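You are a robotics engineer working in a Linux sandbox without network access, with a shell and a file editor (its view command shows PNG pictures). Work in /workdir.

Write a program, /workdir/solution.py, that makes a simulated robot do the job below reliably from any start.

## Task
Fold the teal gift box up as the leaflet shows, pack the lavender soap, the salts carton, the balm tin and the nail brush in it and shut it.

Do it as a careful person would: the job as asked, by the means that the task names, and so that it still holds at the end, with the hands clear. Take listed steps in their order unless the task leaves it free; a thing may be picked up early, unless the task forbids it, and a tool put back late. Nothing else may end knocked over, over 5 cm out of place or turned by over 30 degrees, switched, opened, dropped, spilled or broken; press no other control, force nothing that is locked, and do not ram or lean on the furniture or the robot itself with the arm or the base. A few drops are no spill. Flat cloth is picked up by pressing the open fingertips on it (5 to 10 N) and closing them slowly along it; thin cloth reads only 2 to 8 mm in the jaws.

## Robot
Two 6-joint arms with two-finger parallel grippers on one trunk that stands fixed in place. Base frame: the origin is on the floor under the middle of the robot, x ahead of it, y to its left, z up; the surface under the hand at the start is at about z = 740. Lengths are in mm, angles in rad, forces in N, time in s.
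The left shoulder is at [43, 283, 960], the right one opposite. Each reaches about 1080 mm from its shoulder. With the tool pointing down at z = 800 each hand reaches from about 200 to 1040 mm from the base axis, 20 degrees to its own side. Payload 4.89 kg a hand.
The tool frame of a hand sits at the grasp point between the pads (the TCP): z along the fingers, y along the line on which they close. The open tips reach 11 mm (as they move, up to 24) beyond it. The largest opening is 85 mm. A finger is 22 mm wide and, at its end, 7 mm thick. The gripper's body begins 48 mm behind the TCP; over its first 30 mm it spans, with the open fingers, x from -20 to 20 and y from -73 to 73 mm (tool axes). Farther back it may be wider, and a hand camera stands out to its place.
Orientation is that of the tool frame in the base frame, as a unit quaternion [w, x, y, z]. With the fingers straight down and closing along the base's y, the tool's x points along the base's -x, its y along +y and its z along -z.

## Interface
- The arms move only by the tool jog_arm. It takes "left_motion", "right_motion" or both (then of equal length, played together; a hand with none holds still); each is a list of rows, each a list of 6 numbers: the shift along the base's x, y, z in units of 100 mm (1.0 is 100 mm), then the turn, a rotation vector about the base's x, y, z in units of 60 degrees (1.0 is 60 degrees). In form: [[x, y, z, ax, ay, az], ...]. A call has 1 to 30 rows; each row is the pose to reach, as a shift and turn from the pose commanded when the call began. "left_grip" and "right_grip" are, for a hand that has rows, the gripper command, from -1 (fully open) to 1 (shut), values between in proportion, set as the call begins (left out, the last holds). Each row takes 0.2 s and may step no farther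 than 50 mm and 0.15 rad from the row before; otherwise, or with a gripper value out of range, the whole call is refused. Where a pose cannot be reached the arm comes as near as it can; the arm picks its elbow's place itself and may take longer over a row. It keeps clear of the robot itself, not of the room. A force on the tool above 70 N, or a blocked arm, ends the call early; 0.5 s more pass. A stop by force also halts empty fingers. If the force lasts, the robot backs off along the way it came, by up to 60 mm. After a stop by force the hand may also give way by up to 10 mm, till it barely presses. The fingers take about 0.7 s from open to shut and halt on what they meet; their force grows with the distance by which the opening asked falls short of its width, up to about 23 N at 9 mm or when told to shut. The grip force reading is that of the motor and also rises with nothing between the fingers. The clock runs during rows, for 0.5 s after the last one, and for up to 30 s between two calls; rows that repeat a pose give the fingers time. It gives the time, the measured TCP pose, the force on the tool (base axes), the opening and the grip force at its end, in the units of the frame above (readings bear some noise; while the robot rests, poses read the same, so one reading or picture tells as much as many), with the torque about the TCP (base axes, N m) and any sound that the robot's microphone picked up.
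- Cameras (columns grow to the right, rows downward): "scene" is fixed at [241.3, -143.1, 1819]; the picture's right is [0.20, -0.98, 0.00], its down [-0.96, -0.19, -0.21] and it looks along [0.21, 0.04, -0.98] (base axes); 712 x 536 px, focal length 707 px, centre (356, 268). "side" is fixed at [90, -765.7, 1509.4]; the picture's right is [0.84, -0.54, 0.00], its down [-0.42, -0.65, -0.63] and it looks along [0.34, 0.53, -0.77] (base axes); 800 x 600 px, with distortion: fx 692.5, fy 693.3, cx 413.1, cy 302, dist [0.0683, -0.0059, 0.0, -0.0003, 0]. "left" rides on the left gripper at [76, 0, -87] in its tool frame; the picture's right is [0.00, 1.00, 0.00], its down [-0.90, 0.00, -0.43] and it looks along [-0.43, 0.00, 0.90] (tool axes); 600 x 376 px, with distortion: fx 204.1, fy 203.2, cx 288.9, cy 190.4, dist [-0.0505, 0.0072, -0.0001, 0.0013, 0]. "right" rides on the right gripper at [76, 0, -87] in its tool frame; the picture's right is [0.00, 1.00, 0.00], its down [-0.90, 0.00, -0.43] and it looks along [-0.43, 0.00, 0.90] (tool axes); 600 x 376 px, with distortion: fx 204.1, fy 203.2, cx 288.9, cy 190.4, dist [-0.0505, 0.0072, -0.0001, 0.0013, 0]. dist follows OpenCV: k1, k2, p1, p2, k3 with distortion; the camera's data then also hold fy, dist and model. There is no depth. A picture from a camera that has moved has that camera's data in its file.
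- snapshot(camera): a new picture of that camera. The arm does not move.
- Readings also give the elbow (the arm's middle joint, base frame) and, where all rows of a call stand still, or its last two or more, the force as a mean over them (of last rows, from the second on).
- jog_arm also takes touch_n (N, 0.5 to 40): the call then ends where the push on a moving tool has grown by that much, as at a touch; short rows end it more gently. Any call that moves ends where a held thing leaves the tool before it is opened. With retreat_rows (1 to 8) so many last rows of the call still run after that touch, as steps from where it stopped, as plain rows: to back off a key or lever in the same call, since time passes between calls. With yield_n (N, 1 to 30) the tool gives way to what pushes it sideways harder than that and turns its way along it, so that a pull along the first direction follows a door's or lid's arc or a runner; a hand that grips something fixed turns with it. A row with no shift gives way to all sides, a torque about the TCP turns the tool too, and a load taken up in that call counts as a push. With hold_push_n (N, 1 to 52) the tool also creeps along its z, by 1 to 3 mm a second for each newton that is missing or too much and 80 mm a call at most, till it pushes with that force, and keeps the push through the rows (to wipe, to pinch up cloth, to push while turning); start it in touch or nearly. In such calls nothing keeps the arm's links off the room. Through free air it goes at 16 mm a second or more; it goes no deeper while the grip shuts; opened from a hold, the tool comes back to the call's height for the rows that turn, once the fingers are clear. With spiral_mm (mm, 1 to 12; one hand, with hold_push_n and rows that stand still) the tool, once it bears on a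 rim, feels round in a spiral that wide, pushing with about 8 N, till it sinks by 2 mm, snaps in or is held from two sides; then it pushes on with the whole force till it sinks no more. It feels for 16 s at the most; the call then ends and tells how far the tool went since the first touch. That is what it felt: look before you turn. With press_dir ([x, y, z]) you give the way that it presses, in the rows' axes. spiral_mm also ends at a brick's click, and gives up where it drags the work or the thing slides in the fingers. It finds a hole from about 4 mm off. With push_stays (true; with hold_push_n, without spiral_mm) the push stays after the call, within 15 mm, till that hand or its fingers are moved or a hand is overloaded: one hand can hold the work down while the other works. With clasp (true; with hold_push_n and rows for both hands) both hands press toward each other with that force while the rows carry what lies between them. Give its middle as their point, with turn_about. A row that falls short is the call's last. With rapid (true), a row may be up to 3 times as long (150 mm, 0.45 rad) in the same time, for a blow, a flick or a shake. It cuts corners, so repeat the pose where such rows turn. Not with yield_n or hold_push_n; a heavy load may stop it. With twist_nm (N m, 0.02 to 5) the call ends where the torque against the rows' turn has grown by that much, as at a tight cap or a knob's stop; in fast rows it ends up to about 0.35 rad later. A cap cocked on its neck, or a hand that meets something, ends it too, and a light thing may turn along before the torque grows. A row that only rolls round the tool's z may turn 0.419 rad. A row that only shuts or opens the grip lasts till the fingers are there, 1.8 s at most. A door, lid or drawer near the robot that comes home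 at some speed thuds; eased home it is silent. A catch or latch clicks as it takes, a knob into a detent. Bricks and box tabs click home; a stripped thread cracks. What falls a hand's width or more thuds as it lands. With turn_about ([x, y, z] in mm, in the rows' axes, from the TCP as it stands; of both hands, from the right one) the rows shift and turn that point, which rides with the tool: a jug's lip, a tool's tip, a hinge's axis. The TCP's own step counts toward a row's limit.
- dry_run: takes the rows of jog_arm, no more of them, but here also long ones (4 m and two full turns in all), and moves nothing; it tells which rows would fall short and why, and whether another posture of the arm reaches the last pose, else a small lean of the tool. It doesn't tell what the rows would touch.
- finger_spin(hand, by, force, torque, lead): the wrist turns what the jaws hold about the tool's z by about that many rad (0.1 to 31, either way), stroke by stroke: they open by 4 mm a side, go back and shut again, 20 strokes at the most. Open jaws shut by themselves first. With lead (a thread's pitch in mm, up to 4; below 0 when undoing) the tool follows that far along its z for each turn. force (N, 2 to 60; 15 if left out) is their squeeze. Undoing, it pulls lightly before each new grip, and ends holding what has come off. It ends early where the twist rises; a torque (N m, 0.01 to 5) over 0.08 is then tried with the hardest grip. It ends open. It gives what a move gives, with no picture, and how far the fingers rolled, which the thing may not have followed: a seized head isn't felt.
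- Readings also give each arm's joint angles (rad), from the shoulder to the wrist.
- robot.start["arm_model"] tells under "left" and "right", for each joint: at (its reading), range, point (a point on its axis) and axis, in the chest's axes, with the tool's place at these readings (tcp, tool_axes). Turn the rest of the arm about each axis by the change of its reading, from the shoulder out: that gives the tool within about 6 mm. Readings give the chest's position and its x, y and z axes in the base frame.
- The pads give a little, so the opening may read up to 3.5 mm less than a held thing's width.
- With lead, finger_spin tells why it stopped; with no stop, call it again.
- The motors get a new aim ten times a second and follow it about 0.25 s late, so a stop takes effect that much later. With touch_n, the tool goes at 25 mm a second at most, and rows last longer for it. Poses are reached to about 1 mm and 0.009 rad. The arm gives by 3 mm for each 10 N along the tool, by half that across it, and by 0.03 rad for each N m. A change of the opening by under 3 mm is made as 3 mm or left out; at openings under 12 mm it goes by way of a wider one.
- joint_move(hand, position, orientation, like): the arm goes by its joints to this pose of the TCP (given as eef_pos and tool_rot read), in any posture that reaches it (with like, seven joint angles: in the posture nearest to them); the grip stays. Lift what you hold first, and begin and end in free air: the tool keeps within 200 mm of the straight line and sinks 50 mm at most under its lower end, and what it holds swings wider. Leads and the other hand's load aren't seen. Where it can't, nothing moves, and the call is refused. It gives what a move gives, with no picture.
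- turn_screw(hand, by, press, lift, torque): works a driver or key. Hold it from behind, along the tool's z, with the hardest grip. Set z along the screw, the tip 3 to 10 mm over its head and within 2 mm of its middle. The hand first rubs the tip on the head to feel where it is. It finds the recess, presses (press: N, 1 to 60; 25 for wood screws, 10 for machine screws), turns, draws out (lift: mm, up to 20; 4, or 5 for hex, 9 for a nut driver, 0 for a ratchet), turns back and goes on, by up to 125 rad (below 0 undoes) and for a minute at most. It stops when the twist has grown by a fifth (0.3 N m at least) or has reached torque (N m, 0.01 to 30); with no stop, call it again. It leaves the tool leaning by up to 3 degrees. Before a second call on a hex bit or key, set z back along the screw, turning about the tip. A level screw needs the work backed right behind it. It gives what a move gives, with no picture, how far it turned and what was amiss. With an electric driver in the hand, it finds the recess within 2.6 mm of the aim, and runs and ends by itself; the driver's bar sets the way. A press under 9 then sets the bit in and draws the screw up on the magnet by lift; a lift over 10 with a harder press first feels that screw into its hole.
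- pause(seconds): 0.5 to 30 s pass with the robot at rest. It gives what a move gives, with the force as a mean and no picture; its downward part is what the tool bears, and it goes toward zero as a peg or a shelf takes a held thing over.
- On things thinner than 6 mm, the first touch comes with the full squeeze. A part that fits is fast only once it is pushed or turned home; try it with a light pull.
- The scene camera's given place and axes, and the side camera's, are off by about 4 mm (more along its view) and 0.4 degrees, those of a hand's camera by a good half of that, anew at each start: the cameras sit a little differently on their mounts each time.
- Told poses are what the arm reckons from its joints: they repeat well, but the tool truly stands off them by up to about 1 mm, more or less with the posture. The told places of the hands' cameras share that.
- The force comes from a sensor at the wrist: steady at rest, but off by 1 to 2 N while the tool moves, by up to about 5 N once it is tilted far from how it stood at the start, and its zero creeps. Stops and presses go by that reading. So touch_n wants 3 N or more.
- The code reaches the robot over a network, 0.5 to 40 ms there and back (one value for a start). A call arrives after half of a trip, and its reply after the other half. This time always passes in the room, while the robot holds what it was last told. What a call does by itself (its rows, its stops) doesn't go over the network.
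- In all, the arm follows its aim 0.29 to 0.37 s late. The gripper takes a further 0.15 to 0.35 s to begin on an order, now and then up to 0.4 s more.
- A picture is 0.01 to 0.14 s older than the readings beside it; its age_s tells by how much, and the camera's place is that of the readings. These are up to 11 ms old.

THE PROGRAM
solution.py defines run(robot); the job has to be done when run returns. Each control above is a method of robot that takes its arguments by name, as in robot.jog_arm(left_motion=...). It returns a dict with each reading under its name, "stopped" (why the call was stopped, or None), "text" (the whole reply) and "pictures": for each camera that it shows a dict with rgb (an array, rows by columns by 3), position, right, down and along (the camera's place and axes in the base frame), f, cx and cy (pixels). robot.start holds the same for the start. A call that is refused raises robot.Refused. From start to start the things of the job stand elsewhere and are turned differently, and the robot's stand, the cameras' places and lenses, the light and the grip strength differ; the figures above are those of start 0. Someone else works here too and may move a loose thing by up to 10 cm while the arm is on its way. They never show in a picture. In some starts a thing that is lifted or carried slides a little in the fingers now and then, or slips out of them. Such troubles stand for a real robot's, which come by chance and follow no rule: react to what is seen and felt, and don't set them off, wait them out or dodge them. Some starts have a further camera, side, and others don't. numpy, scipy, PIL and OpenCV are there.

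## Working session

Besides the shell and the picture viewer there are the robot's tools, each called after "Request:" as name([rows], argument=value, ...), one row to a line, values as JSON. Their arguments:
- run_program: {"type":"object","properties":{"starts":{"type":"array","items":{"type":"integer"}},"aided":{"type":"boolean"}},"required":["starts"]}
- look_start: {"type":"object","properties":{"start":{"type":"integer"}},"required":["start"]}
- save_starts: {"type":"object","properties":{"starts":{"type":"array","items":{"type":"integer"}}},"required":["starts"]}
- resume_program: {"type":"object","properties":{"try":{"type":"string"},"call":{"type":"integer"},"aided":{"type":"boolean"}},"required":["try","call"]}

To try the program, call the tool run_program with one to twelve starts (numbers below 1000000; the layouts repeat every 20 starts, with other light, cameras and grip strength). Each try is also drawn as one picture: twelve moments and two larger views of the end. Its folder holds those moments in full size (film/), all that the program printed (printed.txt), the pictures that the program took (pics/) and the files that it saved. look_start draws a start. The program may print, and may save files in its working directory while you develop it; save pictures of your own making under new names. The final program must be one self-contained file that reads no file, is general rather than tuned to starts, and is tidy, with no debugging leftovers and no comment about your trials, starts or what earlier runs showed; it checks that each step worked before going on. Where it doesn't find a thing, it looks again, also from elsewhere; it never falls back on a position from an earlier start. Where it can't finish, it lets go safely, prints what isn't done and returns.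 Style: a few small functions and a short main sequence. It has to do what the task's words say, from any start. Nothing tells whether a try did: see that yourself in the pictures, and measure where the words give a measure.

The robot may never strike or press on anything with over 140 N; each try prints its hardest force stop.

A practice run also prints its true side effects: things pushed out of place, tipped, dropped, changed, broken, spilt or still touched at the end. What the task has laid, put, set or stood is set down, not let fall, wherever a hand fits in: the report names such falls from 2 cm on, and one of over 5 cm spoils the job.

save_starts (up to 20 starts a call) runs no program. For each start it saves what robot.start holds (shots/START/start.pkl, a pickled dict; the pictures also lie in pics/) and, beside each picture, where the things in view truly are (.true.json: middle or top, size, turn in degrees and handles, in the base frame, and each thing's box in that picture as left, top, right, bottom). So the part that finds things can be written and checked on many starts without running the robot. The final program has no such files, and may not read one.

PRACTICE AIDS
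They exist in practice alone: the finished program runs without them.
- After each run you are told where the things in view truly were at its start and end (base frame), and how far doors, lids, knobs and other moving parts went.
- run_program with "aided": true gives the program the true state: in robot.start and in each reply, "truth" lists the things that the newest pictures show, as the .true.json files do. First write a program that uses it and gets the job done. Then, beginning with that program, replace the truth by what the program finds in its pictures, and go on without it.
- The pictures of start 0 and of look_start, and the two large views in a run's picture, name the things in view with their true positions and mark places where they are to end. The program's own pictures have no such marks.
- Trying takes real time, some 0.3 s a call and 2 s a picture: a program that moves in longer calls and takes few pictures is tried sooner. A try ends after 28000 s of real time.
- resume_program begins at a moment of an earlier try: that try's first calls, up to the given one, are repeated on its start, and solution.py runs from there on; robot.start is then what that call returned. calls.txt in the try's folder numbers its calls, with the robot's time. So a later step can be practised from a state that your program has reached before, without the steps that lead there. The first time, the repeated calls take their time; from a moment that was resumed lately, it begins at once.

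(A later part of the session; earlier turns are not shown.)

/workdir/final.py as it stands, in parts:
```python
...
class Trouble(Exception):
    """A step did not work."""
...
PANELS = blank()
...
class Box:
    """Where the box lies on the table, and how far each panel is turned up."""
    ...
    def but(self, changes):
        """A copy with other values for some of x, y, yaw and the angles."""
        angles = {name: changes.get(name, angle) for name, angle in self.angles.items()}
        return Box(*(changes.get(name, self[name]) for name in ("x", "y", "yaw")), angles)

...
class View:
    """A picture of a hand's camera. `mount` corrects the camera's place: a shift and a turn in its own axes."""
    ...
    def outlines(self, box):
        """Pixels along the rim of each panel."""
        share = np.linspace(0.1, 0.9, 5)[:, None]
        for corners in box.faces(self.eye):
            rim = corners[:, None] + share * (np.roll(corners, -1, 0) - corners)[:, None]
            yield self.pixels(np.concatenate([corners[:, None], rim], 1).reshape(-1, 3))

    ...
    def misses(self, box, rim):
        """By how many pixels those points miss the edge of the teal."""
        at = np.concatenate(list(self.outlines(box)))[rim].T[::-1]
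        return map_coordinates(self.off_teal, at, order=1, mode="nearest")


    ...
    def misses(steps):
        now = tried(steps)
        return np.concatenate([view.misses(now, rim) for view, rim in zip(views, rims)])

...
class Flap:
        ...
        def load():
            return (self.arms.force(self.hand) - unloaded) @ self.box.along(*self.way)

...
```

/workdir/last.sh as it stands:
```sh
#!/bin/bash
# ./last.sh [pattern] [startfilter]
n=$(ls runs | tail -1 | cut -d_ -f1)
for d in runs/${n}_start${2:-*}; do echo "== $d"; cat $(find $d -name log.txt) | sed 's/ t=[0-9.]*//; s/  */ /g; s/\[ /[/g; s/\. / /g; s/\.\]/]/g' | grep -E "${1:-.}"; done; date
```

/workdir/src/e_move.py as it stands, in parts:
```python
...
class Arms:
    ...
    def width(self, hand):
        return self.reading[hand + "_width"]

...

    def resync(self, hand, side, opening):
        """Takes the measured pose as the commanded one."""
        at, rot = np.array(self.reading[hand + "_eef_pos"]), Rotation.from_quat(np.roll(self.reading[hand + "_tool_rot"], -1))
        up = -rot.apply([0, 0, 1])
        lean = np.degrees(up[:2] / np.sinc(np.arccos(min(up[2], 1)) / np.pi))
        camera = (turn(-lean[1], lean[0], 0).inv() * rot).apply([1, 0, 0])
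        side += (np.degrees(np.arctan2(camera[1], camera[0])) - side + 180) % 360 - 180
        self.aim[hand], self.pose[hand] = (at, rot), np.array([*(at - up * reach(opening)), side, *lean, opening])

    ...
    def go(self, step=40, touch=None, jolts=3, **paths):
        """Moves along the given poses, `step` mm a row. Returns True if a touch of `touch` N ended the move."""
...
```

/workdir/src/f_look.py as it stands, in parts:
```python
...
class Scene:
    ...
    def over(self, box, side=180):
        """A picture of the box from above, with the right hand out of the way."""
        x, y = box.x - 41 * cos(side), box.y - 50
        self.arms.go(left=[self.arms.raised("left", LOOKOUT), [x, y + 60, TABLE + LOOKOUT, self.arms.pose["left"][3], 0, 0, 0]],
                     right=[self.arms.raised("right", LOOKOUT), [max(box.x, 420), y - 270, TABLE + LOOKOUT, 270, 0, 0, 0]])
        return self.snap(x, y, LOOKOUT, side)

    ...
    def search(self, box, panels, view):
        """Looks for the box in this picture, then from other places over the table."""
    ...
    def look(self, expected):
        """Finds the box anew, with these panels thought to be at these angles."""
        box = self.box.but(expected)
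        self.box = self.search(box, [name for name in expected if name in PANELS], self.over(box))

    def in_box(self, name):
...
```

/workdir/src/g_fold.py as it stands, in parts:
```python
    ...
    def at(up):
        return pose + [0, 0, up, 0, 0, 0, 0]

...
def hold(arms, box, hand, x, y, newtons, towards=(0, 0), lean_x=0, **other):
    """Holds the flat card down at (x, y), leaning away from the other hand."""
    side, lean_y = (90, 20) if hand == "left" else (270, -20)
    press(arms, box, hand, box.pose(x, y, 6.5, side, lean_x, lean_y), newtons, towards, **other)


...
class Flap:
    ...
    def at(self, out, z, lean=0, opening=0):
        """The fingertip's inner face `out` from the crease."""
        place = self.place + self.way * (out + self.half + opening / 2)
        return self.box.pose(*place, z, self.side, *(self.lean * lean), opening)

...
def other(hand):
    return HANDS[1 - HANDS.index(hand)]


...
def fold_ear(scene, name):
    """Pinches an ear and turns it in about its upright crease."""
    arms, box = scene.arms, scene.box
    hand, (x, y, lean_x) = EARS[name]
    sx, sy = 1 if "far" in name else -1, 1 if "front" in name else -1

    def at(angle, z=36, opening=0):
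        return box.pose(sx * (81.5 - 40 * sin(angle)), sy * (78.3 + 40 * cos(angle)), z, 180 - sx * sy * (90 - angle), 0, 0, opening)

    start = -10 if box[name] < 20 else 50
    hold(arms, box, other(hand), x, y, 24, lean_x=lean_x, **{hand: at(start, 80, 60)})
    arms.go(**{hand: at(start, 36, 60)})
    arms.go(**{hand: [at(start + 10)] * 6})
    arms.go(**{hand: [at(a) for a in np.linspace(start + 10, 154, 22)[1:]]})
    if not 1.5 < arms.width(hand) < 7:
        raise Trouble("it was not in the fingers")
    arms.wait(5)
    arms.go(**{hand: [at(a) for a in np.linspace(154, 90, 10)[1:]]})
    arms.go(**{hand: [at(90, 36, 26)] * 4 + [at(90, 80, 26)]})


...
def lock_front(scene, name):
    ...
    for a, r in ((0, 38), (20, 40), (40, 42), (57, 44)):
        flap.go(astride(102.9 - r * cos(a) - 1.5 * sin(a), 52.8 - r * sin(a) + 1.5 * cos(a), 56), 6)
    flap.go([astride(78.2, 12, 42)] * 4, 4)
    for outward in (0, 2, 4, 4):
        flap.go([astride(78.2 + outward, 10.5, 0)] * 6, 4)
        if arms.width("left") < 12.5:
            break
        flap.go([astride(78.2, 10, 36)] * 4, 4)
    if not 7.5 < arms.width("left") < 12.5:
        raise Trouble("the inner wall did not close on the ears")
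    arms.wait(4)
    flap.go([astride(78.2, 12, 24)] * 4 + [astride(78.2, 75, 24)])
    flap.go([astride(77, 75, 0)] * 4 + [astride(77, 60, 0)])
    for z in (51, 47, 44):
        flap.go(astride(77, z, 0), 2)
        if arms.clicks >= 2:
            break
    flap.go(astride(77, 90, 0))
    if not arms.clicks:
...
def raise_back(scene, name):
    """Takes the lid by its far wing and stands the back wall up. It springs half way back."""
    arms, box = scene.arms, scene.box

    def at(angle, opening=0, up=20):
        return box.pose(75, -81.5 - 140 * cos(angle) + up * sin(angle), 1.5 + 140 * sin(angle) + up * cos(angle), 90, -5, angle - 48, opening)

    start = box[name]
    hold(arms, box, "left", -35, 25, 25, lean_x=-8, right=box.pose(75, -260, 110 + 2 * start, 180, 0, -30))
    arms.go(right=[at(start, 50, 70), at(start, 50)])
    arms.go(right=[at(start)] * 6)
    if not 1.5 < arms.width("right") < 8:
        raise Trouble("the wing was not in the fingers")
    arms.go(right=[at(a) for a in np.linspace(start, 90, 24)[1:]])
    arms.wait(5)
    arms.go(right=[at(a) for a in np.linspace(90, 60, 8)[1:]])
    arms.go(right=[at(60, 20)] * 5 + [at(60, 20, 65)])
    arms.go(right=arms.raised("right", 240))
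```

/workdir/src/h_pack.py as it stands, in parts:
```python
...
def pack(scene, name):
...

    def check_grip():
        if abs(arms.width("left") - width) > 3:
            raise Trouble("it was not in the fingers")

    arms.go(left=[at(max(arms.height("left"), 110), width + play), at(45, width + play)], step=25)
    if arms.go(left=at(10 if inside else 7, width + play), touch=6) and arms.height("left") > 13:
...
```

```bash
cd /workdir && ./last.sh 'LOOK|STEP|SAY|EDGE' | cut -c1-190
```

```text
== runs/020_start40
LOOK #4 share 0.25 far 45
LOOK #4 share 0.89 far 200 at 146,-220,-17 err -2.0,0.9,-0.5
EDGE 311 mount [0.6 2.9 -4.1 0 -0 0 ] box [457.8 -220.1 -16.1] [458 -221 -16]
STEP far side #10
LOOK #17 share 1.00 far 45 at 158,-230,-3 err 0.4,1.3,0.5
LOOK #39 share 0.97 far 45 at 158,-230,-2 err 1.3,0.9,-0.3 Fs=89/86 Ffe=-18/-17 Fbe=-19/-17
STEP near side #39
LOOK #58 share 0.89 far 45 at 156,-230,-3 err 1.2,0.1,0.1 Ns=90/90 Nfe=-14/-31? Nbe=24/-31
STEP far back ear #58
LOOK #72 share 0.89 far 45 at 155,-229,-3 err 0.7,-0.1,0.3 Fbe=90/90 Nbe=24/-31
STEP far front ear #72
LOOK #86 share 0.89 far 45 at 155,-229,-3 err 0.3,0.2,0.3 Ffe=92/90 Nbe=24/-31
STEP near front ear #86
LOOK #99 share 0.97 far 45 at 155,-229,-3 err 0.1,-0.2,0.4 Nfe=90/90 Nbe=24/-31
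STEP near back ear #99
LOOK #112 share 0.97 far 45 at 154,-229,-3 err -0.1,0.4,0.3 Nbe=90/-31
SAY The near back ear is not done yet: it was not in the fingers.
LOOK #125 share 0.96 far 45 at 154,-228,-3 err 0.0,0.6,0.3 Nbe=90/-31
SAY The near back ear is not done yet: it was not in the fingers.
LOOK #137 share 0.96 far 45 at 154,-228,-3 err -0.2,0.6,0.3 Nbe=90/-31
SAY The near back ear is not done yet: it was not in the fingers.
LOOK #149 share 0.97 far 45 at 154,-228,-3 err -0.5,0.8,0.3 Nbe=90/-31
SAY The near back ear is not done yet: it was not in the fingers.
LOOK #162 share 0.97 far 45 at 154,-228,-3 err 0.6,0.8,0.3 Nbe=90/-31
SAY The near back ear is not done yet: it was not in the fingers.
SAY Stopped: the near back ear did not work out Not done: near back ear, front wall, inner wall, near wing, lid flap, far wing, back wall, lavender soap, salts carton, balm tin, nail brush, 
== runs/020_start41
LOOK #4 share 1.00 far 45 at 182,-106,-5 err 0.2,-3.8,-0.4
EDGE 211 mount [1.3 1.1 -0.6 0.1 -0.1 0 ] box [393.3 -103.3 -5.2] [392 -102 -5]
STEP far side #10
LOOK #17 share 1.00 far 45 at 166,-216,-1 err 1.7,-1.4,-0.6
LOOK #24 share 1.00 far 45 at 162,-228,-0 err 1.4,-1.2,-0.1
LOOK #41 share 0.95 far 45 at 162,-229,1 err 1.2,-0.9,-0.3 Fs=90/89 Ffe=-29/-27 Fbe=-30/-27
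STEP near side #41
LOOK #59 share 0.94 far 45 at 161,-229,-0 err 1.5,-1.5,-0.1 Ns=90/90 Nfe=19/-30? Nbe=25/-30
STEP far back ear #59
LOOK #74 share 0.91 far 45 at 161,-229,-0 err 0.9,-1.3,-0.1 Fbe=90/90 Nbe=25/-30
STEP far front ear #74
LOOK #87 share 0.96 far 45 at 161,-230,-0 err 1.0,-1.7,-0.2 Ffe=95/89 Nbe=25/-30
STEP near front ear #87
LOOK #94 share 0.96 far 45 at 199,-231,-0 err 0.8,-1.8,-0.3 Ffe=95/89 Nbe=25/-30
LOOK #107 share 0.95 far 45 at 199,-231,-0 err 1.4,-2.0,-0.3 Ffe=95/89 Nfe=90/90 Nbe=25/-30
STEP near back ear #107
LOOK #119 share 0.95 far 45 at 198,-230,-0 err 0.5,-1.5,-0.3 Ffe=95/89 Nbe=90/-30
SAY The near back ear is not done yet: it was not in the fingers.
LOOK #131 share 0.97 far 45 at 199,-231,-0 err 0.7,-1.6,-0.4 Ffe=96/89 Nbe=90/-30
SAY The near back ear is not done yet: it was not in the fingers.
LOOK #143 share 0.97 far 45 at 199,-230,-0 err 0.7,-1.4,-0.4 Ffe=96/89 Nbe=90/-30
SAY The near back ear is not done yet: it was not in the fingers.
LOOK #155 share 0.95 far 45 at 199,-230,-0 err 0.6,-1.4,-0.4 Ffe=96/89 Nbe=90/-30
SAY The near back ear is not done yet: it was not in the fingers.
LOOK #169 share 0.94 far 45 at 198,-229,-1 err 1.2,-1.4,-0.5 Ffe=96/89 Nbe=90/-30
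SAY The near back ear is not done yet: it was not in the fingers.
SAY Stopped: the near back ear did not work out Not done: near back ear, front wall, inner wall, near wing, lid flap, far wing, back wall, lavender soap, salts carton, balm tin, nail brush, 
== runs/020_start42
LOOK #4 share 0.99 far 45 at 137,-29,14 err -0.1,-3.3,0.5
EDGE 358 mount [1.7 1.2 0.1 0 -0.1 0 ] box [495 -26.6 13.4] [494 -26 13]
STEP far side #10
LOOK #17 share 1.00 far 45 at 164,-210,2 err 1.1,-0.3,-0.3
LOOK #24 share 1.00 far 45 at 163,-228,0 err 1.6,-0.2,0.2
LOOK #41 share 0.97 far 45 at 163,-228,1 err 1.7,-0.1,-0.1 Fs=90/88 Ffe=-26/-25 Fbe=-28/-25
STEP near side #41
LOOK #59 share 0.95 far 45 at 161,-229,0 err 1.2,-0.8,0.2 Ns=90/90 Nfe=11/-32? Nbe=20/-32
STEP far back ear #59
LOOK #73 share 0.95 far 45 at 161,-228,1 err 0.8,-0.1,0.6 Fbe=91/90 Nbe=20/-32
STEP far front ear #73
LOOK #87 share 0.96 far 45 at 161,-228,1 err 0.5,-0.6,0.6 Ffe=90/90 Nbe=20/-32
STEP near front ear #87
LOOK #101 share 0.97 far 45 at 160,-228,1 err 1.2,-0.6,0.6 Nfe=90/90 Nbe=20/-32
STEP near back ear #101
LOOK #114 share 0.97 far 45 at 160,-228,1 err 1.1,-0.6,0.5 Nbe=90/-32
SAY The near back ear is not done yet: it was not in the fingers.
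LOOK #127 share 0.97 far 45 at 159,-227,0 err 1.1,-1.0,0.4 Nbe=90/-32
SAY The near back ear is not done yet: it was not in the fingers.
LOOK #139 share 0.97 far 45 at 159,-227,0 err 0.8,-0.6,0.4 Nbe=88/-32
SAY The near back ear is not done yet: it was not in the fingers.
LOOK #152 share 0.95 far 45 at 159,-226,0 err 0.5,-0.2,0.3 Nbe=90/-32
SAY The near back ear is not done yet: it was not in the fingers.
LOOK #166 share 0.97 far 45 at 158,-226,0 err 1.4,-0.4,0.2 Nbe=89/-32
SAY The near back ear is not done yet: it was not in the fingers.
SAY Stopped: the near back ear did not work out Not done: near back ear, front wall, inner wall, near wing, lid flap, far wing, back wall, lavender soap, salts carton, balm tin, nail brush, 
== runs/020_start47
LOOK #4 share 0.29 far 45
LOOK #4 share 1.00 far 200 at 152,-139,-20 err -0.8,-3.2,-0.3
EDGE 260 mount [2.3 -0.1 0.3 -0 -0 -0.1] box [413 -135.2 -20.1] [413 -136 -20]
STEP far side #10
LOOK #17 share 1.00 far 45 at 162,-220,-3 err 0.3,0.6,-0.7
LOOK #34 share 0.97 far 45 at 161,-221,-2 err 0.6,-0.1,-0.7 Fs=90/87 Ffe=-22/-20 Fbe=-23/-20
STEP near side #34
LOOK #58 share 0.93 far 45 at 163,-222,-4 err 0.6,0.6,0.0 Ns=90/88 Nfe=24/-27? Nbe=-28/-27
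STEP far back ear #58
LOOK #72 share 0.93 far 45 at 162,-221,-4 err 0.8,0.8,0.1 Fbe=90/90
STEP far front ear #72
LOOK #85 share 0.94 far 45 at 162,-221,-4 err 0.9,1.1,0.1 Ffe=90/90
STEP near front ear #85
LOOK #92 share 0.91 far 45 at 177,-230,-1 err 0.7,0.4,0.1
LOOK #104 share 0.93 far 45 at 176,-229,-1 err -0.2,0.6,0.2 Nfe=90/-27?
SAY The near front ear is not done yet: it was not in the fingers.
LOOK #116 share 0.92 far 45 at 176,-229,-1 err 1.0,-0.2,0.0 Nfe=90/-27?
SAY The near front ear is not done yet: it was not in the fingers.
LOOK #128 share 0.92 far 45 at 175,-229,-1 err 0.3,0.1,-0.1 Nfe=90/-27?
SAY The near front ear is not done yet: it was not in the fingers.
LOOK #140 share 0.92 far 45 at 175,-229,-1 err -0.2,0.1,-0.2 Nfe=90/-27?
SAY The near front ear is not done yet: it was not in the fingers.
LOOK #152 share 0.91 far 45 at 175,-228,-1 err 0.0,-0.0,-0.2 Nfe=90/-27?
SAY The near front ear is not done yet: it was not in the fingers.
SAY Stopped: the near front ear did not work out Not done: near front ear, near back ear, front wall, inner wall, near wing, lid flap, far wing, back wall, lavender soap, salts carton, balm 
== runs/020_start49
LOOK #4 share 1.00 far 45 at 201,10,5 err 0.7,-0.5,-0.0
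EDGE 260 mount [0.6 0.1 -1.5 0 -0 -0 ] box [461.3 11.8 5.1] [461 11 5]
STEP far side #10
LOOK #17 share 1.00 far 45 at 173,-204,1 err 0.7,0.5,-0.3
LOOK #24 share 1.00 far 45 at 164,-227,0 err 0.5,0.7,0.3
LOOK #43 share 0.96 far 45 at 162,-229,2 err 0.2,0.4,-0.2 Fs=90/88 Ffe=-23/-23 Fbe=-26/-23
STEP near side #43
LOOK #60 share 0.96 far 45 at 161,-229,1 err 0.1,0.2,-0.1 Ns=89/89 Nfe=21/-29? Nbe=20/-29
STEP far back ear #60
LOOK #74 share 0.94 far 45 at 161,-228,1 err -0.4,-0.1,0.2 Fbe=90/90 Nbe=20/-29
STEP far front ear #74
LOOK #88 share 0.95 far 45 at 160,-228,1 err -0.1,0.3,0.2 Ffe=95/90 Nbe=20/-29
STEP near front ear #88
LOOK #95 share 0.94 far 45 at 178,-230,0 err -0.4,-0.2,0.2 Nbe=20/-29
LOOK #107 share 0.96 far 45 at 177,-230,0 err -0.6,-0.3,0.1 Nfe=90/-29? Nbe=20/-29
SAY The near front ear is not done yet: it was not in the fingers.
LOOK #120 share 0.95 far 45 at 177,-230,0 err 0.2,0.1,0.1 Nfe=90/-29? Nbe=20/-29
SAY The near front ear is not done yet: it was not in the fingers.
LOOK #133 share 0.96 far 45 at 177,-230,0 err -0.2,-0.6,0.1 Nfe=90/-29? Nbe=20/-29
SAY The near front ear is not done yet: it was not in the fingers.
LOOK #146 share 0.97 far 45 at 176,-229,-0 err 0.3,0.1,-0.0 Nfe=90/-29? Nbe=20/-29
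SAY The near front ear is not done yet: it was not in the fingers.
LOOK #160 share 0.95 far 45 at 176,-229,-0 err 0.0,-0.0,-0.1 Nfe=90/-29? Nbe=20/-29
SAY The near front ear is not done yet: it was not in the fingers.
SAY Stopped: the near front ear did not work out Not done: near front ear, near back ear, front wall, inner wall, near wing, lid flap, far wing, back wall, lavender soap, salts carton, balm 
== runs/020_start55
LOOK #4 share 0.95 far 45 at 136,-58,7 err -3.7,-1.8,-0.0
EDGE 210 mount [0.8 2 1.3 0.1 -0 -0 ] box [345.8 -56.1 7 ] [346 -56 7]
STEP far side #10
LOOK #17 share 1.00 far 45 at 162,-211,1 err 0.8,-0.1,-0.2
LOOK #24 share 1.00 far 45 at 161,-227,0 err 0.2,-0.2,0.3
LOOK #40 share 0.93 far 45 at 161,-228,1 err 0.0,-0.4,-0.1 Fs=91/90 Ffe=-33/-30 Fbe=-33/-30
STEP near side #40
LOOK #64 share 0.93 far 45 at 162,-229,-1 err 0.3,-0.6,-0.1 Ns=4/5 Nfe=4/0? Nbe=-2/0
SAY The near side is not done yet: the picture does not show it in place.
LOOK #81 share 0.90 far 45 at 161,-229,-2 err -0.1,-0.9,0.4 Ns=91/90 Nfe=15/-33? Nbe=25/-33
STEP far back ear #81
LOOK #96 share 0.88 far 45 at 160,-229,-2 err 0.1,-0.9,0.3 Fbe=90/90 Nbe=25/-33
STEP far front ear #96
LOOK #109 share 0.94 far 45 at 160,-229,-2 err 0.6,-0.6,0.3 Ffe=98/90 Nbe=25/-33
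STEP near front ear #109
LOOK #116 share 0.93 far 45 at 198,-231,-1 err 0.6,-0.9,0.4 Ffe=98/90 Nbe=25/-33
LOOK #129 share 0.96 far 45 at 198,-230,-1 err 0.5,-0.5,0.3 Ffe=98/90 Nfe=90/90 Nbe=25/-33
STEP near back ear #129
LOOK #142 share 0.97 far 45 at 198,-230,-1 err 0.6,-0.4,0.3 Ffe=98/90 Nbe=90/-33
SAY The near back ear is not done yet: it was not in the fingers.
LOOK #154 share 0.94 far 45 at 197,-230,-1 err 0.3,0.0,0.3 Ffe=98/90 Nbe=90/-33
SAY The near back ear is not done yet: it was not in the fingers.
LOOK #167 share 0.95 far 45 at 197,-230,-1 err 0.1,-1.0,0.2 Ffe=98/90 Nbe=90/-33
SAY The near back ear is not done yet: it was not in the fingers.
LOOK #180 share 0.96 far 45 at 197,-229,-1 err -0.1,-0.5,0.2 Ffe=98/90 Nbe=90/-33
SAY The near back ear is not done yet: it was not in the fingers.
LOOK #193 share 0.95 far 45 at 197,-229,-1 err 0.5,-0.4,0.1 Ffe=98/90 Nbe=89/-33
SAY The near back ear is not done yet: it was not in the fingers.
SAY Stopped: the near back ear did not work out Not done: near back ear, front wall, inner wall, near wing, lid flap, far wing, back wall, lavender soap, salts carton, balm tin, nail brush, 
== runs/020_start57
LOOK #4 share 0.98 far 45 at 141,-149,16 err -4.5,-0.9,-0.0
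EDGE 209 mount [-0.3 2.1 1.3 0.2 -0 -0 ] box [350.3 -148 16 ] [351 -148 16]
STEP far side #10
LOOK #17 share 1.00 far 45 at 161,-223,2 err -1.8,-0.3,0.4
LOOK #33 share 0.93 far 45 at 161,-224,3 err -1.3,-1.1,0.2 Fs=91/90 Ffe=-35/-32 Fbe=-35/-32
STEP near side #33
LOOK #51 share 0.85 far 45 at 159,-224,3 err -1.2,-0.4,-0.3 Ns=90/89 Nfe=-20/-30? Nbe=27/-30
STEP far back ear #51
LOOK #65 share 0.83 far 45 at 158,-224,2 err -1.1,-0.6,0.5 Fbe=90/90 Nbe=27/-30
STEP far front ear #65
LOOK #79 share 0.88 far 45 at 157,-223,3 err -1.9,-0.5,-0.3 Ffe=94/90 Nbe=27/-30
STEP near front ear #79
LOOK #86 share 0.89 far 45 at 198,-231,0 err -1.8,-1.0,0.2 Nbe=27/-30
LOOK #100 share 0.96 far 45 at 197,-231,0 err -1.7,-0.9,0.4 Nfe=90/90 Nbe=27/-30
STEP near back ear #100
LOOK #113 share 0.96 far 45 at 197,-231,0 err -1.1,-0.5,0.3 Nbe=90/-30
SAY The near back ear is not done yet: it was not in the fingers.
LOOK #126 share 0.96 far 45 at 197,-230,0 err -1.6,-1.3,0.3 Nbe=91/-30
SAY The near back ear is not done yet: it was not in the fingers.
LOOK #138 share 0.97 far 45 at 196,-230,0 err -1.9,-0.8,0.2 Nbe=90/-30
SAY The near back ear is not done yet: it was not in the fingers.
LOOK #150 share 0.96 far 45 at 196,-230,0 err -1.9,-0.8,0.2 Nbe=90/-30
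SAY The near back ear is not done yet: it was not in the fingers.
LOOK #162 share 0.96 far 45 at 196,-230,0 err -1.2,-0.8,0.2 Nbe=90/-30
SAY The near back ear is not done yet: it was not in the fingers.
SAY Stopped: the near back ear did not work out Not done: near back ear, front wall, inner wall, near wing, lid flap, far wing, back wall, lavender soap, salts carton, balm tin, nail brush, 
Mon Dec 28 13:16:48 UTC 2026
```

```bash
cd /workdir && cat dev/t1.py | head -50; cat build.sh; ls runs/020_start40 | head; cat dev/mocktail.py
```

```text
import sys,time; sys.path.insert(0,'/workdir/dev')
from data import *
exec(''.join(open(f'/workdir/src/{n}.py').read() for n in ('a_base','b_model','c_see')))
np.set_printoptions(precision=2,suppress=True,linewidth=200)
def overlay(v,box):
    im=cv2.resize(v.picture['rgb'][:,:,::-1],None,fx=2,fy=2,interpolation=cv2.INTER_CUBIC).copy()
    im[cv2.resize((~v.clear).astype('u1'),None,fx=2,fy=2)>0]//=2
    c,_=cv2.findContours(cv2.resize(v.teal,None,fx=2,fy=2,interpolation=cv2.INTER_NEAREST),cv2.RETR_LIST,cv2.CHAIN_APPROX_NONE); cv2.drawContours(im,c,-1,(255,255,0),1)
    rim=v.rim(box); P=np.concatenate(list(v.outlines(box)))[rim]; m=v.misses(box,rim)
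    for p,e in zip(P,m): cv2.circle(im,tuple(np.int32(p*2+1)),2,(0,0,255) if abs(e)>2 else (0,255,255) if abs(e)>1 else (0,200,0),-1)
    return im
if __name__=='__main__':
  D=load(); R=[]
  for s,d in D.items():
    t=d['a'][1]['teal gift box']; tr=np.array([*t['centre'][:2],t['yaw']%360-180]); t0=time.time()
    v=View(d['survey'][0]); box=Box(430,-100,0,dict.fromkeys(PANELS,0.))
    box=scan(v,box,[('y',range(-200,201,10)),('x',range(-150,151,10)),('yaw',range(-30,31,3))]*2)
    e=lambda b:np.array([b.x,b.y,b.yaw])-tr
    o=f'{s} scan{e(box)}'
    pose=dict(x=30,y=30,yaw=10)
    box,_,q=fit([v],box,pose); o+=f' survey{e(box)} {q:.2f}'
    V=[View(d[k][0]) for k in 'abc']
    for v in V: b,_,q=fit([v],box,pose); o+=f' {e(b)} {q:.2f}'
    b,m,q=fit(V,box,pose,np.zeros(6)); o+=f'\n    abc {e(b)} {q:.2f} {m}'
    for v in V: bb,_,q=fit([v],box,pose); o+=f' {e(bb)-e(b)}'
    print(o,round(time.time()-t0,1))
    if s==20: cv2.imwrite('/workdir/v/m.png',np.vstack([overlay(v,b) for v in V[:2]]))
    R.append((b,m))
  pickle.dump([((b.x,b.y,b.yaw),m) for b,m in R],open('/tmp/fits.pkl','wb'))
#!/bin/bash
# ./build.sh [final]
cd /workdir
cat src/[a-i]_*.py > final.py
if [ "$1" = final ]; then cp final.py solution.py; else cat final.py dev/tail.py $1 > solution.py; fi
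calls.txt
data.pkl
film
film.png
log.txt
pics
printed.txt
solution.py
class View:
    def __init__(s,*a): s.picture=None
    def remount(s,m): pass
def table_edge(v): return MOCK.edge+4.5
def _mm(self,view,box,panels,far):
    if self.box is None: return true_box()
    return box
Scene.match=_mm
def fit(views,box,d,mount=None): return box,mount,1
PACKED=set()
def by_colour(view,name,x,y,half):
    t=TRUTH[name]
    if half==55: return None
    return (*t['centre'][:2],t['yaw']) if max(abs(t['centre'][0]-x),abs(t['centre'][1]-y))<half else None
by_shadow=by_colour
def packed(scene,name): return True
def _width(self,hand):
    f=sys._getframe(1); n=f.f_code.co_name
    return 3 if n in('fold_ear','raise_back') else 9 if n=='lock_front' else f.f_locals['width'] if n=='check_grip' else self.reading[hand+'_width']
Arms.width=_width
_force=Arms.force
def _f(self,hand):
    f=sys._getframe(1); n=f.f_code.co_name
    if n=='load': return f.f_locals['self'].box.along(*f.f_locals['self'].way)*f.f_back.f_locals['newtons']+f.f_locals['unloaded']
    if n=='press' and 'wanted' in f.f_locals: return f.f_locals['wanted']
    self.clicks=2
    return _force(self,hand)
Arms.force=_f
```

```bash
cd /workdir && cat > dev/t7.py <<'E'
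import sys,pickle,time; import numpy as np
exec(''.join(open(f'/workdir/src/{n}.py').read() for n in ('a_base','b_model','c_see','d_things','e_move','f_look')))
np.set_printoptions(precision=1,suppress=True,linewidth=200)
def overlay(v,box,crop=None):
    im=cv2.resize(v.picture['rgb'][:,:,::-1],None,fx=2,fy=2,interpolation=cv2.INTER_CUBIC).copy()
    im[cv2.resize((~v.clear).astype('u1'),None,fx=2,fy=2)>0]//=2
    rim=v.rim(box); P=np.concatenate(list(v.outlines(box)))[rim]; m=v.misses(box,rim)
    for p,e in zip(P,m): cv2.circle(im,tuple(np.int32(p*2+1)),1,(0,0,255) if abs(e)>2 else (0,255,255) if abs(e)>1 else (0,200,0),-1)
    return im
def get(run,n=None):
    D=pickle.load(open(f'/workdir/runs/{run}/data.pkl','rb'))
    return D if n is None else [d for d in D if d['n']==n][0]
if __name__=='__main__':
    ims=[]
    for a in sys.argv[1:]:
        run,n=a.split(':'); d=get(run,int(n)); v=View(d['picture'],d['mount'])
        ims.append(overlay(v,Box(*(d['truth'] or d['box'])))[:520,200:1000])
    if len(ims)%2: ims.append(ims[0]*0)
    cv2.imwrite('/workdir/v/m.png',np.vstack([np.hstack(ims[i:i+2]) for i in range(0,len(ims),2)]))
E
python3 dev/t7.py 020_start40:58 020_start40:112 020_start47:58 020_start47:104
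```

```text
(no output)
```

View /workdir/v/m.png

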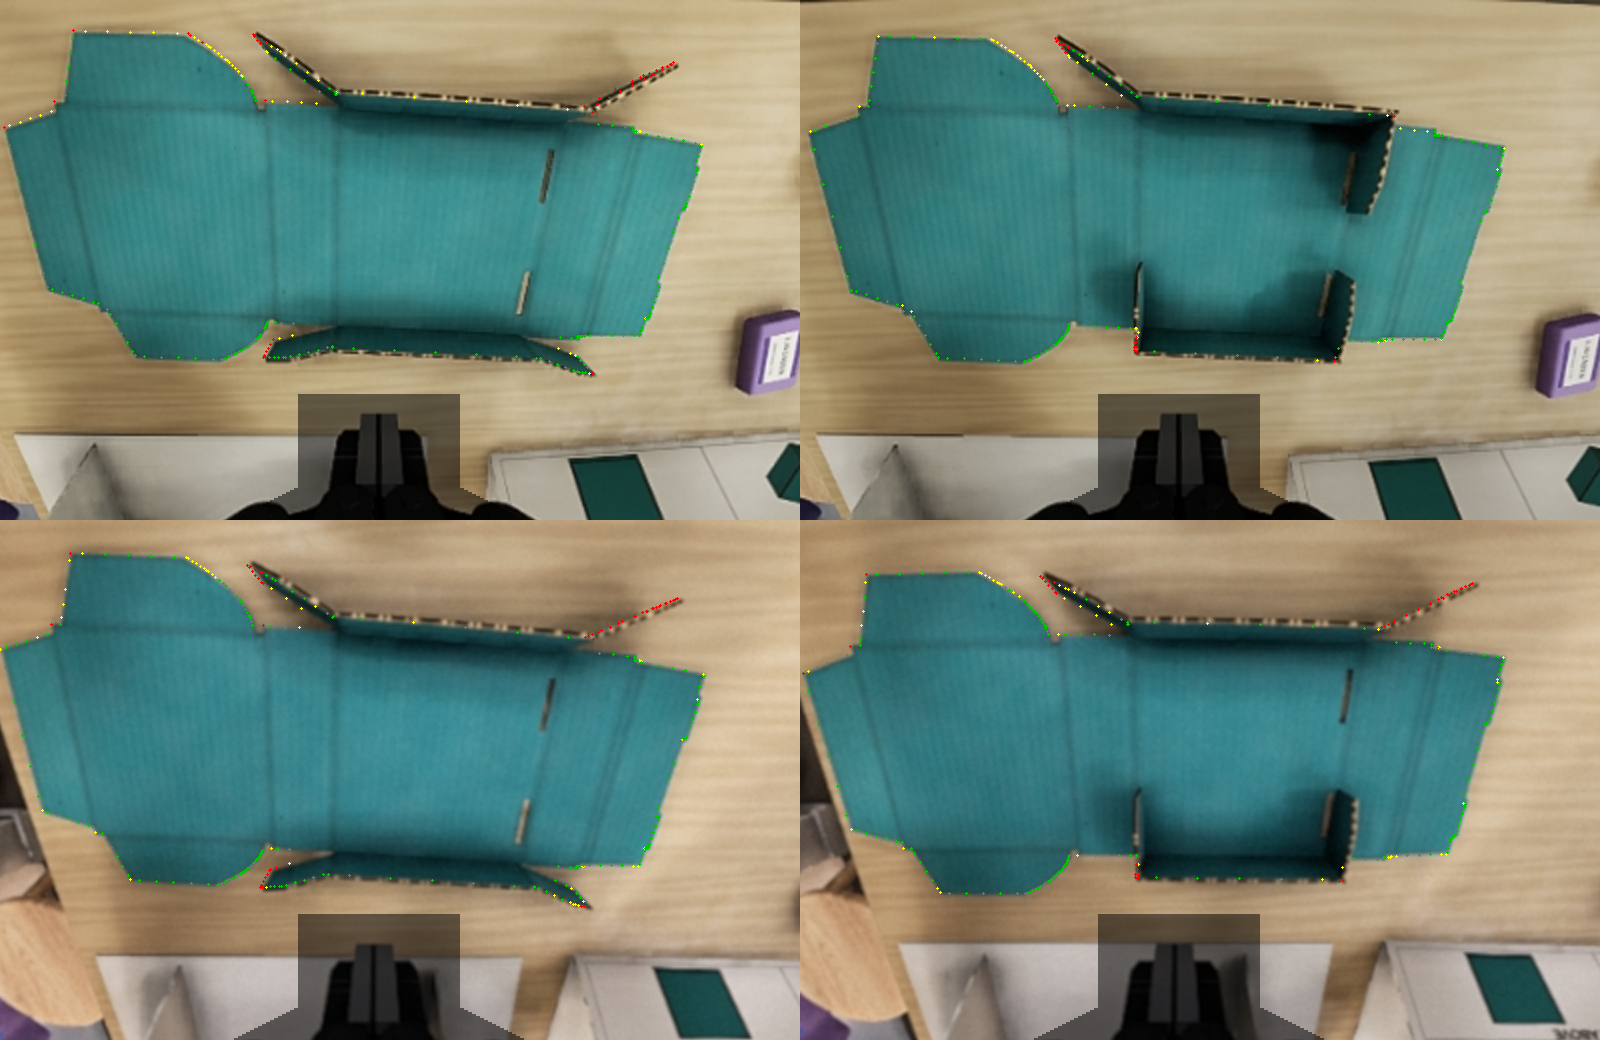

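```bash
cd /workdir && ./last.sh . 55 | sed -n '/STEP near side/,/STEP far back ear/p' | cut -c1-200; ./last.sh . 47 | sed -n '/STEP near side/,/STEP far front ear/p' | cut -c1-200; ./last.sh . 40 | sed -n '/STEP far side/,/STEP near side/p' | cut -c1-200
```

```text
STEP near side #40
 [press:488] #41 l:-150,35,80 F1,0,1 r:-0,-25,81 F0,1,0
 [press:489] #42 r:-0,-24,12 F-1,2,-1
 [press:491] #43 r:-0,-25,5 F-7,4,39
 [press:496] #44 r:-0,-25,5 F3,3,37
 [fold_flap:597] #45 l:-151,36,80 F0,-1,0 r:F3,2,37
 [prise:561] #46 l:-151,36,9 F0,-1,1 r:F3,3,38
 [prise:563] #47 l:-143,35,-0 F-20,0,8 r:F4,2,36
 !#48 ['stopped in row 9 (right hand): the force on the tool passed its limit at 70 N (the readings are from after the stop); the commande']
 [prise:572] #49 l:F0,0,1 r:1,-26,5 F8,0,40 box(3,0,-1)
 [prise:572] #50 l:-131,35,21 F0,-1,0 r:F8,0,39 box(3,0,-1)
 [prise:572] #50 l:-131,35,21 F0,-1,0 r:F8,0,39 box(3,0,-1)
 [prise:574] #51 l:-151,35,14 F0,0,1 r:F7,0,40 box(3,0,-1)
 [prise:561] #52 l:-151,36,8 F0,0,1 r:F6,0,40 box(3,0,-1)
 [prise:563] #53 l:-139,36,-1 F-8,0,6 r:F7,1,39 box(3,0,-1)
 [prise:569] #54 l:-139,36,-1 F-18,1,8 r:F7,0,39 box(3,0,-1)
 [prise:572] #55 l:-134,36,19 F-20,2,2 r:F9,1,38 box(4,0,-2) Ns=22
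 [prise:574] #56 l:-151,36,14 F0,0,1 r:F8,1,39 box(4,0,-2) Ns=5
 [fold_flap:600] #57 l:-150,36,2 F0,0,1 r:F8,1,39 box(4,0,-2)
 [fold_flap:601] #58 l:-102,36,38 F0,0,-1 r:F7,0,40 box(4,0,-2)
 [fold_flap:602] #59 l:-55,36,15 F0,0,0 r:F7,1,40 box(4,0,-2)
 [fold_flap:604] #61 l:-118,36,80 F0,1,0 r:F6,1,39 box(3,0,-2)
LOOK #64 share 0.93 far 45 at 162,-229,-1 err 0.3,-0.6,-0.1 Ns=4/5 Nfe=4/0? Nbe=-2/0
SAY The near side is not done yet: the picture does not show it in place.
 [press:488] #65 l:-151,36,81 F0,1,1 r:-1,-25,81 F0,2,-1
 [press:489] #66 r:-1,-24,11 F0,2,0
 [press:491] #67 r:-1,-25,5 F-8,3,43
 [press:496] #68 r:-1,-25,5 F7,3,36
 [fold_flap:597] #69 l:-151,36,80 F1,0,0 r:F7,3,37
 [prise:561] #70 l:-151,36,8 F0,0,1 r:F6,3,37
 [prise:563] #71 l:-143,35,-1 F-17,0,8 r:F7,2,36
 [prise:572] #72 l:-136,36,21 F-15,1,3 r:F8,2,36 Ns=32
 [prise:574] #73 l:-151,36,14 F1,0,1 r:F7,3,36 Ns=11
 [fold_flap:600] #74 l:-150,36,2 F0,0,1 r:F7,3,36
 [fold_flap:601] #75 l:-104,35,39 F-3,-1,0 r:F7,2,37 Ns=78
 [fold_flap:602] #76 l:-58,35,25 F-13,6,19 r:F7,2,36 Ns=147 Nfe=-24 Nbe=-24
 [fold_flap:604] #78 l:-118,36,80 F0,1,0 r:F5,2,38 Ns=90 Nfe=-33 Nbe=-33
LOOK #81 share 0.90 far 45 at 161,-229,-2 err -0.1,-0.9,0.4 Ns=91/90 Nfe=15/-33? Nbe=25/-33
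STEP far back ear #81
STEP near side #34
 [press:488] #35 l:-150,35,80 F0,0,0 r:-0,-24,82 F-1,0,1
 [press:489] #36 r:-0,-25,11 F0,0,1
 [press:491] #37 r:-0,-25,5 F-7,1,38
 [press:496] #38 r:-0,-25,5 F5,2,38
 [fold_flap:597] #39 l:-150,35,80 F0,0,0 r:F4,2,38
 [prise:561] #40 l:-151,35,8 F0,0,1 r:F4,2,38
 [prise:563] #41 l:-144,35,-1 F-22,3,11 r:F6,1,36
 [prise:569] #42 l:-144,35,-1 F-17,3,10 r:F6,1,37
 [prise:572] #43 l:-131,34,22 F0,0,-1 r:F5,-2,38 box(1,-2,-1)
 [prise:574] #44 l:-151,35,14 F0,0,1 r:F5,-2,38 box(1,-2,-1)
 [prise:561] #45 l:-151,35,8 F0,0,1 r:F5,-1,38 box(1,-2,-1)
 [prise:563] #46 l:-141,35,-1 F-14,-1,7 r:F6,-2,37 box(1,-2,-1)
 [prise:569] #47 l:-141,35,-1 F-20,2,11 r:F6,-2,36 box(1,-2,-1)
 [prise:569] #48 l:-141,35,-1 F-18,2,10 r:F6,-2,37 box(1,-2,-1)
 [prise:572] #49 l:-135,36,20 F-14,3,2 r:F8,-1,36 box(3,-2,-1) Ns=22
 [prise:574] #50 l:-151,35,14 F0,0,1 r:F7,-1,38 box(3,-2,-1) Ns=6
 [fold_flap:600] #51 l:-150,35,1 F0,0,0 r:F7,-1,37 box(3,-2,-1)
 [fold_flap:601] #52 l:-104,35,39 F-4,-2,1 r:F7,-1,37 box(3,-2,-2) Ns=74
 [fold_flap:602] #53 l:-55,34,25 F-9,3,22 r:F7,-1,37 box(3,-2,-2) Ns=145 Nfe=-20 Nbe=-20
 [fold_flap:604] #55 l:-118,35,80 F0,-1,0 r:F6,-2,38 box(3,-2,-2) Ns=89 Nfe=-27 Nbe=-27
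LOOK #58 share 0.93 far 45 at 163,-222,-4 err 0.6,0.6,0.0 Ns=90/88 Nfe=24/-27? Nbe=-28/-27
STEP far back ear #58
 [press:488] #59 l:-30,60,81 F0,-1,0 r:89,-117,80 F-1,-1,1 w60
 [press:489] #60 l:-30,60,11 F0,-1,1
 [press:491] #61 l:-30,60,5 F-4,2,16
 [press:496] #62 l:-30,60,5 F-1,-1,21
 [press:496] #63 l:-30,60,5 F1,-1,25
 [fold_ear:626] #64 l:F0,-1,25 r:88,-117,36 F-1,-1,0 w60
 [fold_ear:627] #65 l:F0,-1,25 r:82,-118,36 F0,-2,2 w3 Fs=90 Fbe=0
 [fold_ear:628] #66 l:F1,-1,25 r:64,-42,36 F-2,-4,0 w3 Fbe=154
 [fold_ear:632] #68 l:F0,-1,25 r:42,-78,36 F0,0,0 w3 Fbe=90
 [fold_ear:633] #69 l:F1,0,25 r:41,-78,80 F0,0,0 w26 Fs=88
LOOK #72 share 0.93 far 45 at 162,-221,-4 err 0.8,0.8,0.1 Fbe=90/90
STEP far front ear #72
STEP far side #10
 [slide:521] #11 l:0,150,80 F0,0,1 r:20,-230,82 F0,0,0
 [slide:522] #12 l:-1,151,13 F0,0,0 r:19,-230,15 F0,0,0
 [slide:523] #13 l:-0,150,2 F-2,1,8 r:20,-230,3 F0,0,6
 [slide:524] #14 l:-24,139,2 F1,3,6 r:98,-221,3 F-3,-2,7 box(13,-7,12)
LOOK #17 share 1.00 far 45 at 158,-230,-3 err 0.4,1.3,0.5
 [press:488] #18 l:151,35,80 F-1,0,0 r:-1,-25,81 F0,-1,0
 [press:489] #19 r:-0,-24,12 F0,-1,0
 [press:491] #20 r:-0,-25,5 F-7,1,36
 [press:496] #21 r:-0,-25,5 F-8,1,39
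 [fold_flap:597] #22 l:150,35,80 F0,0,0 r:F-8,1,39
 [prise:561] #23 l:151,35,8 F0,0,0 r:F-7,1,39
 [prise:563] #24 l:143,35,-1 F17,-2,1 r:F-9,1,40
 [prise:572] #25 l:130,35,21 F0,0,1 r:F-8,1,39
 [prise:574] #26 l:151,35,14 F0,0,0 r:F-7,1,39
 [prise:561] #27 l:151,35,9 F0,0,0 r:F-7,1,39
 [prise:563] #28 l:142,36,-1 F14,-2,2 r:F-8,1,40
 [prise:569] #29 l:142,36,-1 F16,-1,1 r:F-9,1,40
 [prise:572] #30 l:135,37,23 F16,1,4 r:F-11,-1,40 Fs=29
 [prise:574] #31 l:150,35,13 F0,0,1 r:F-10,-1,40 box(-1,-1,1) Fs=9
 [fold_flap:600] #32 l:150,36,2 F0,0,0 r:F-9,-1,40 box(-1,-1,1)
 [fold_flap:601] #33 l:103,35,39 F2,0,1 r:F-9,-2,40 box(-1,-1,1) Fs=77
 [fold_flap:602] #34 l:58,35,26 F4,1,18 r:F-8,-1,39 box(-1,-1,1) Fs=144 Ffe=-17 Fbe=-17
 [fold_flap:604] #36 l:117,35,80 F-1,1,1 r:F-8,-1,39 box(-1,-1,1) Fs=86
LOOK #39 share 0.97 far 45 at 158,-230,-2 err 1.3,0.9,-0.3 Fs=89/86 Ffe=-18/-17 Fbe=-19/-17
STEP near side #39
```

```bash
cd /workdir && python3 - <<'E'
import re
def sub(f,a,b):
    s=open(f).read(); assert s.count(a)==1,(f,a,s.count(a)); open(f,'w').write(s.replace(a,b))
sub('src/f_look.py','''        box = self.box.but(expected)
        self.box = self.search(box, [name for name in expected if name in PANELS], self.over(box))
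''','''        box, panels = self.box.but(expected), [name for name in expected if name in PANELS]
        side = 0 if "near" in "".join(panels) else 180  # from across the box, or upright panels show only their edge
        self.box = self.search(box, panels, self.over(box, side))
''')
sub('src/e_move.py','''    def resync(self''','''    def check_grip(self, hand, least, most):
        if not least < self.width(hand) < most:
            raise Trouble(f"the fingers shut to {self.width(hand):.0f} mm")

    def resync(self''')
sub('src/g_fold.py','''    start = -10 if box[name] < 20 else 50
    hold(arms, box, other(hand), x, y, 24, lean_x=lean_x, **{hand: at(start, 80, 60)})
    arms.go(**{hand: at(start, 36, 60)})
    arms.go(**{hand: [at(start + 10)] * 6})
    arms.go(**{hand: [at(a) for a in np.linspace(start + 10, 154, 22)[1:]]})
    if not 1.5 < arms.width(hand) < 7:
        raise Trouble("it was not in the fingers")
''','''    start, opening = (-10, 60) if box[name] < 20 else (50, 84)
    hold(arms, box, other(hand), x, y, 24, lean_x=lean_x, **{hand: at(start, 80, opening)})
    arms.go(15, **{hand: at(start, 36, opening)})
    arms.go(**{hand: [at(start + 10)] * 6})
    arms.check_grip(hand, 1.5, 10)
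    arms.go(**{hand: [at(a) for a in np.linspace(start + 10, 154, 22)[1:]]})
    arms.check_grip(hand, 1.5, 7)
''')
sub('src/g_fold.py','''    if not 7.5 < arms.width("left") < 12.5:
        raise Trouble("the inner wall did not close on the ears")
''','''    arms.check_grip("left", 7.5, 12.5)
''')
sub('src/g_fold.py','''    if not 1.5 < arms.width("right") < 8:
        raise Trouble("the wing was not in the fingers")
''','''    arms.check_grip("right", 1.5, 8)
''')
sub('src/h_pack.py','''    def check_grip():
        if abs(arms.width("left") - width) > 3:
            raise Trouble("it was not in the fingers")

''','')
s=open('src/h_pack.py').read().replace('    check_grip()\n','    arms.check_grip("left", width - 3, width + 3)\n'); open('src/h_pack.py','w').write(s)
sub('dev/mocktail.py',"return 3 if n in('fold_ear','raise_back') else 9 if n=='lock_front' else f.f_locals['width'] if n=='check_grip' else","return 9 if n=='lock_front' else (f.f_locals['least']+f.f_locals['most'])/2 if n=='check_grip' else")
E
./build.sh && WARN=22 python3 dev/mock.py 0,10,7,2 2>&1 | tail -40
```

```text
The box is folded, packed and shut.
--- start 0 edge 305 calls 269 time 550.8
  far side prise:568 #23 l-boat 13 w3
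  far side prise:568 #23 l-gift 11 finger
The box is folded, packed and shut.
--- start 10 edge 205 calls 276 time 558.2
  far side prise:568 #23 l-boat 13 w3
  far side prise:568 #23 l-gift 11 finger
  near front ear press:496 #79 r-boat 21 body
  near back ear press:496 #90 r-boat 21 body
The box is folded, packed and shut.
--- start 7 edge 255 calls 284 time 573.0
  far side prise:568 #23 l-boat 13 w3
  far side prise:568 #23 l-gift 11 finger
  lavender soap pack:737 #210 l-boat 8 body
  lavender soap pack:737 #210 l-gift 15 finger
The box is folded, packed and shut.
--- start 2 edge 355 calls 273 time 561.0
  far side prise:568 #23 l-boat 13 w3
  far side prise:568 #23 l-gift 11 finger
  lavender soap pack:737 #203 l-boat 16 body
```

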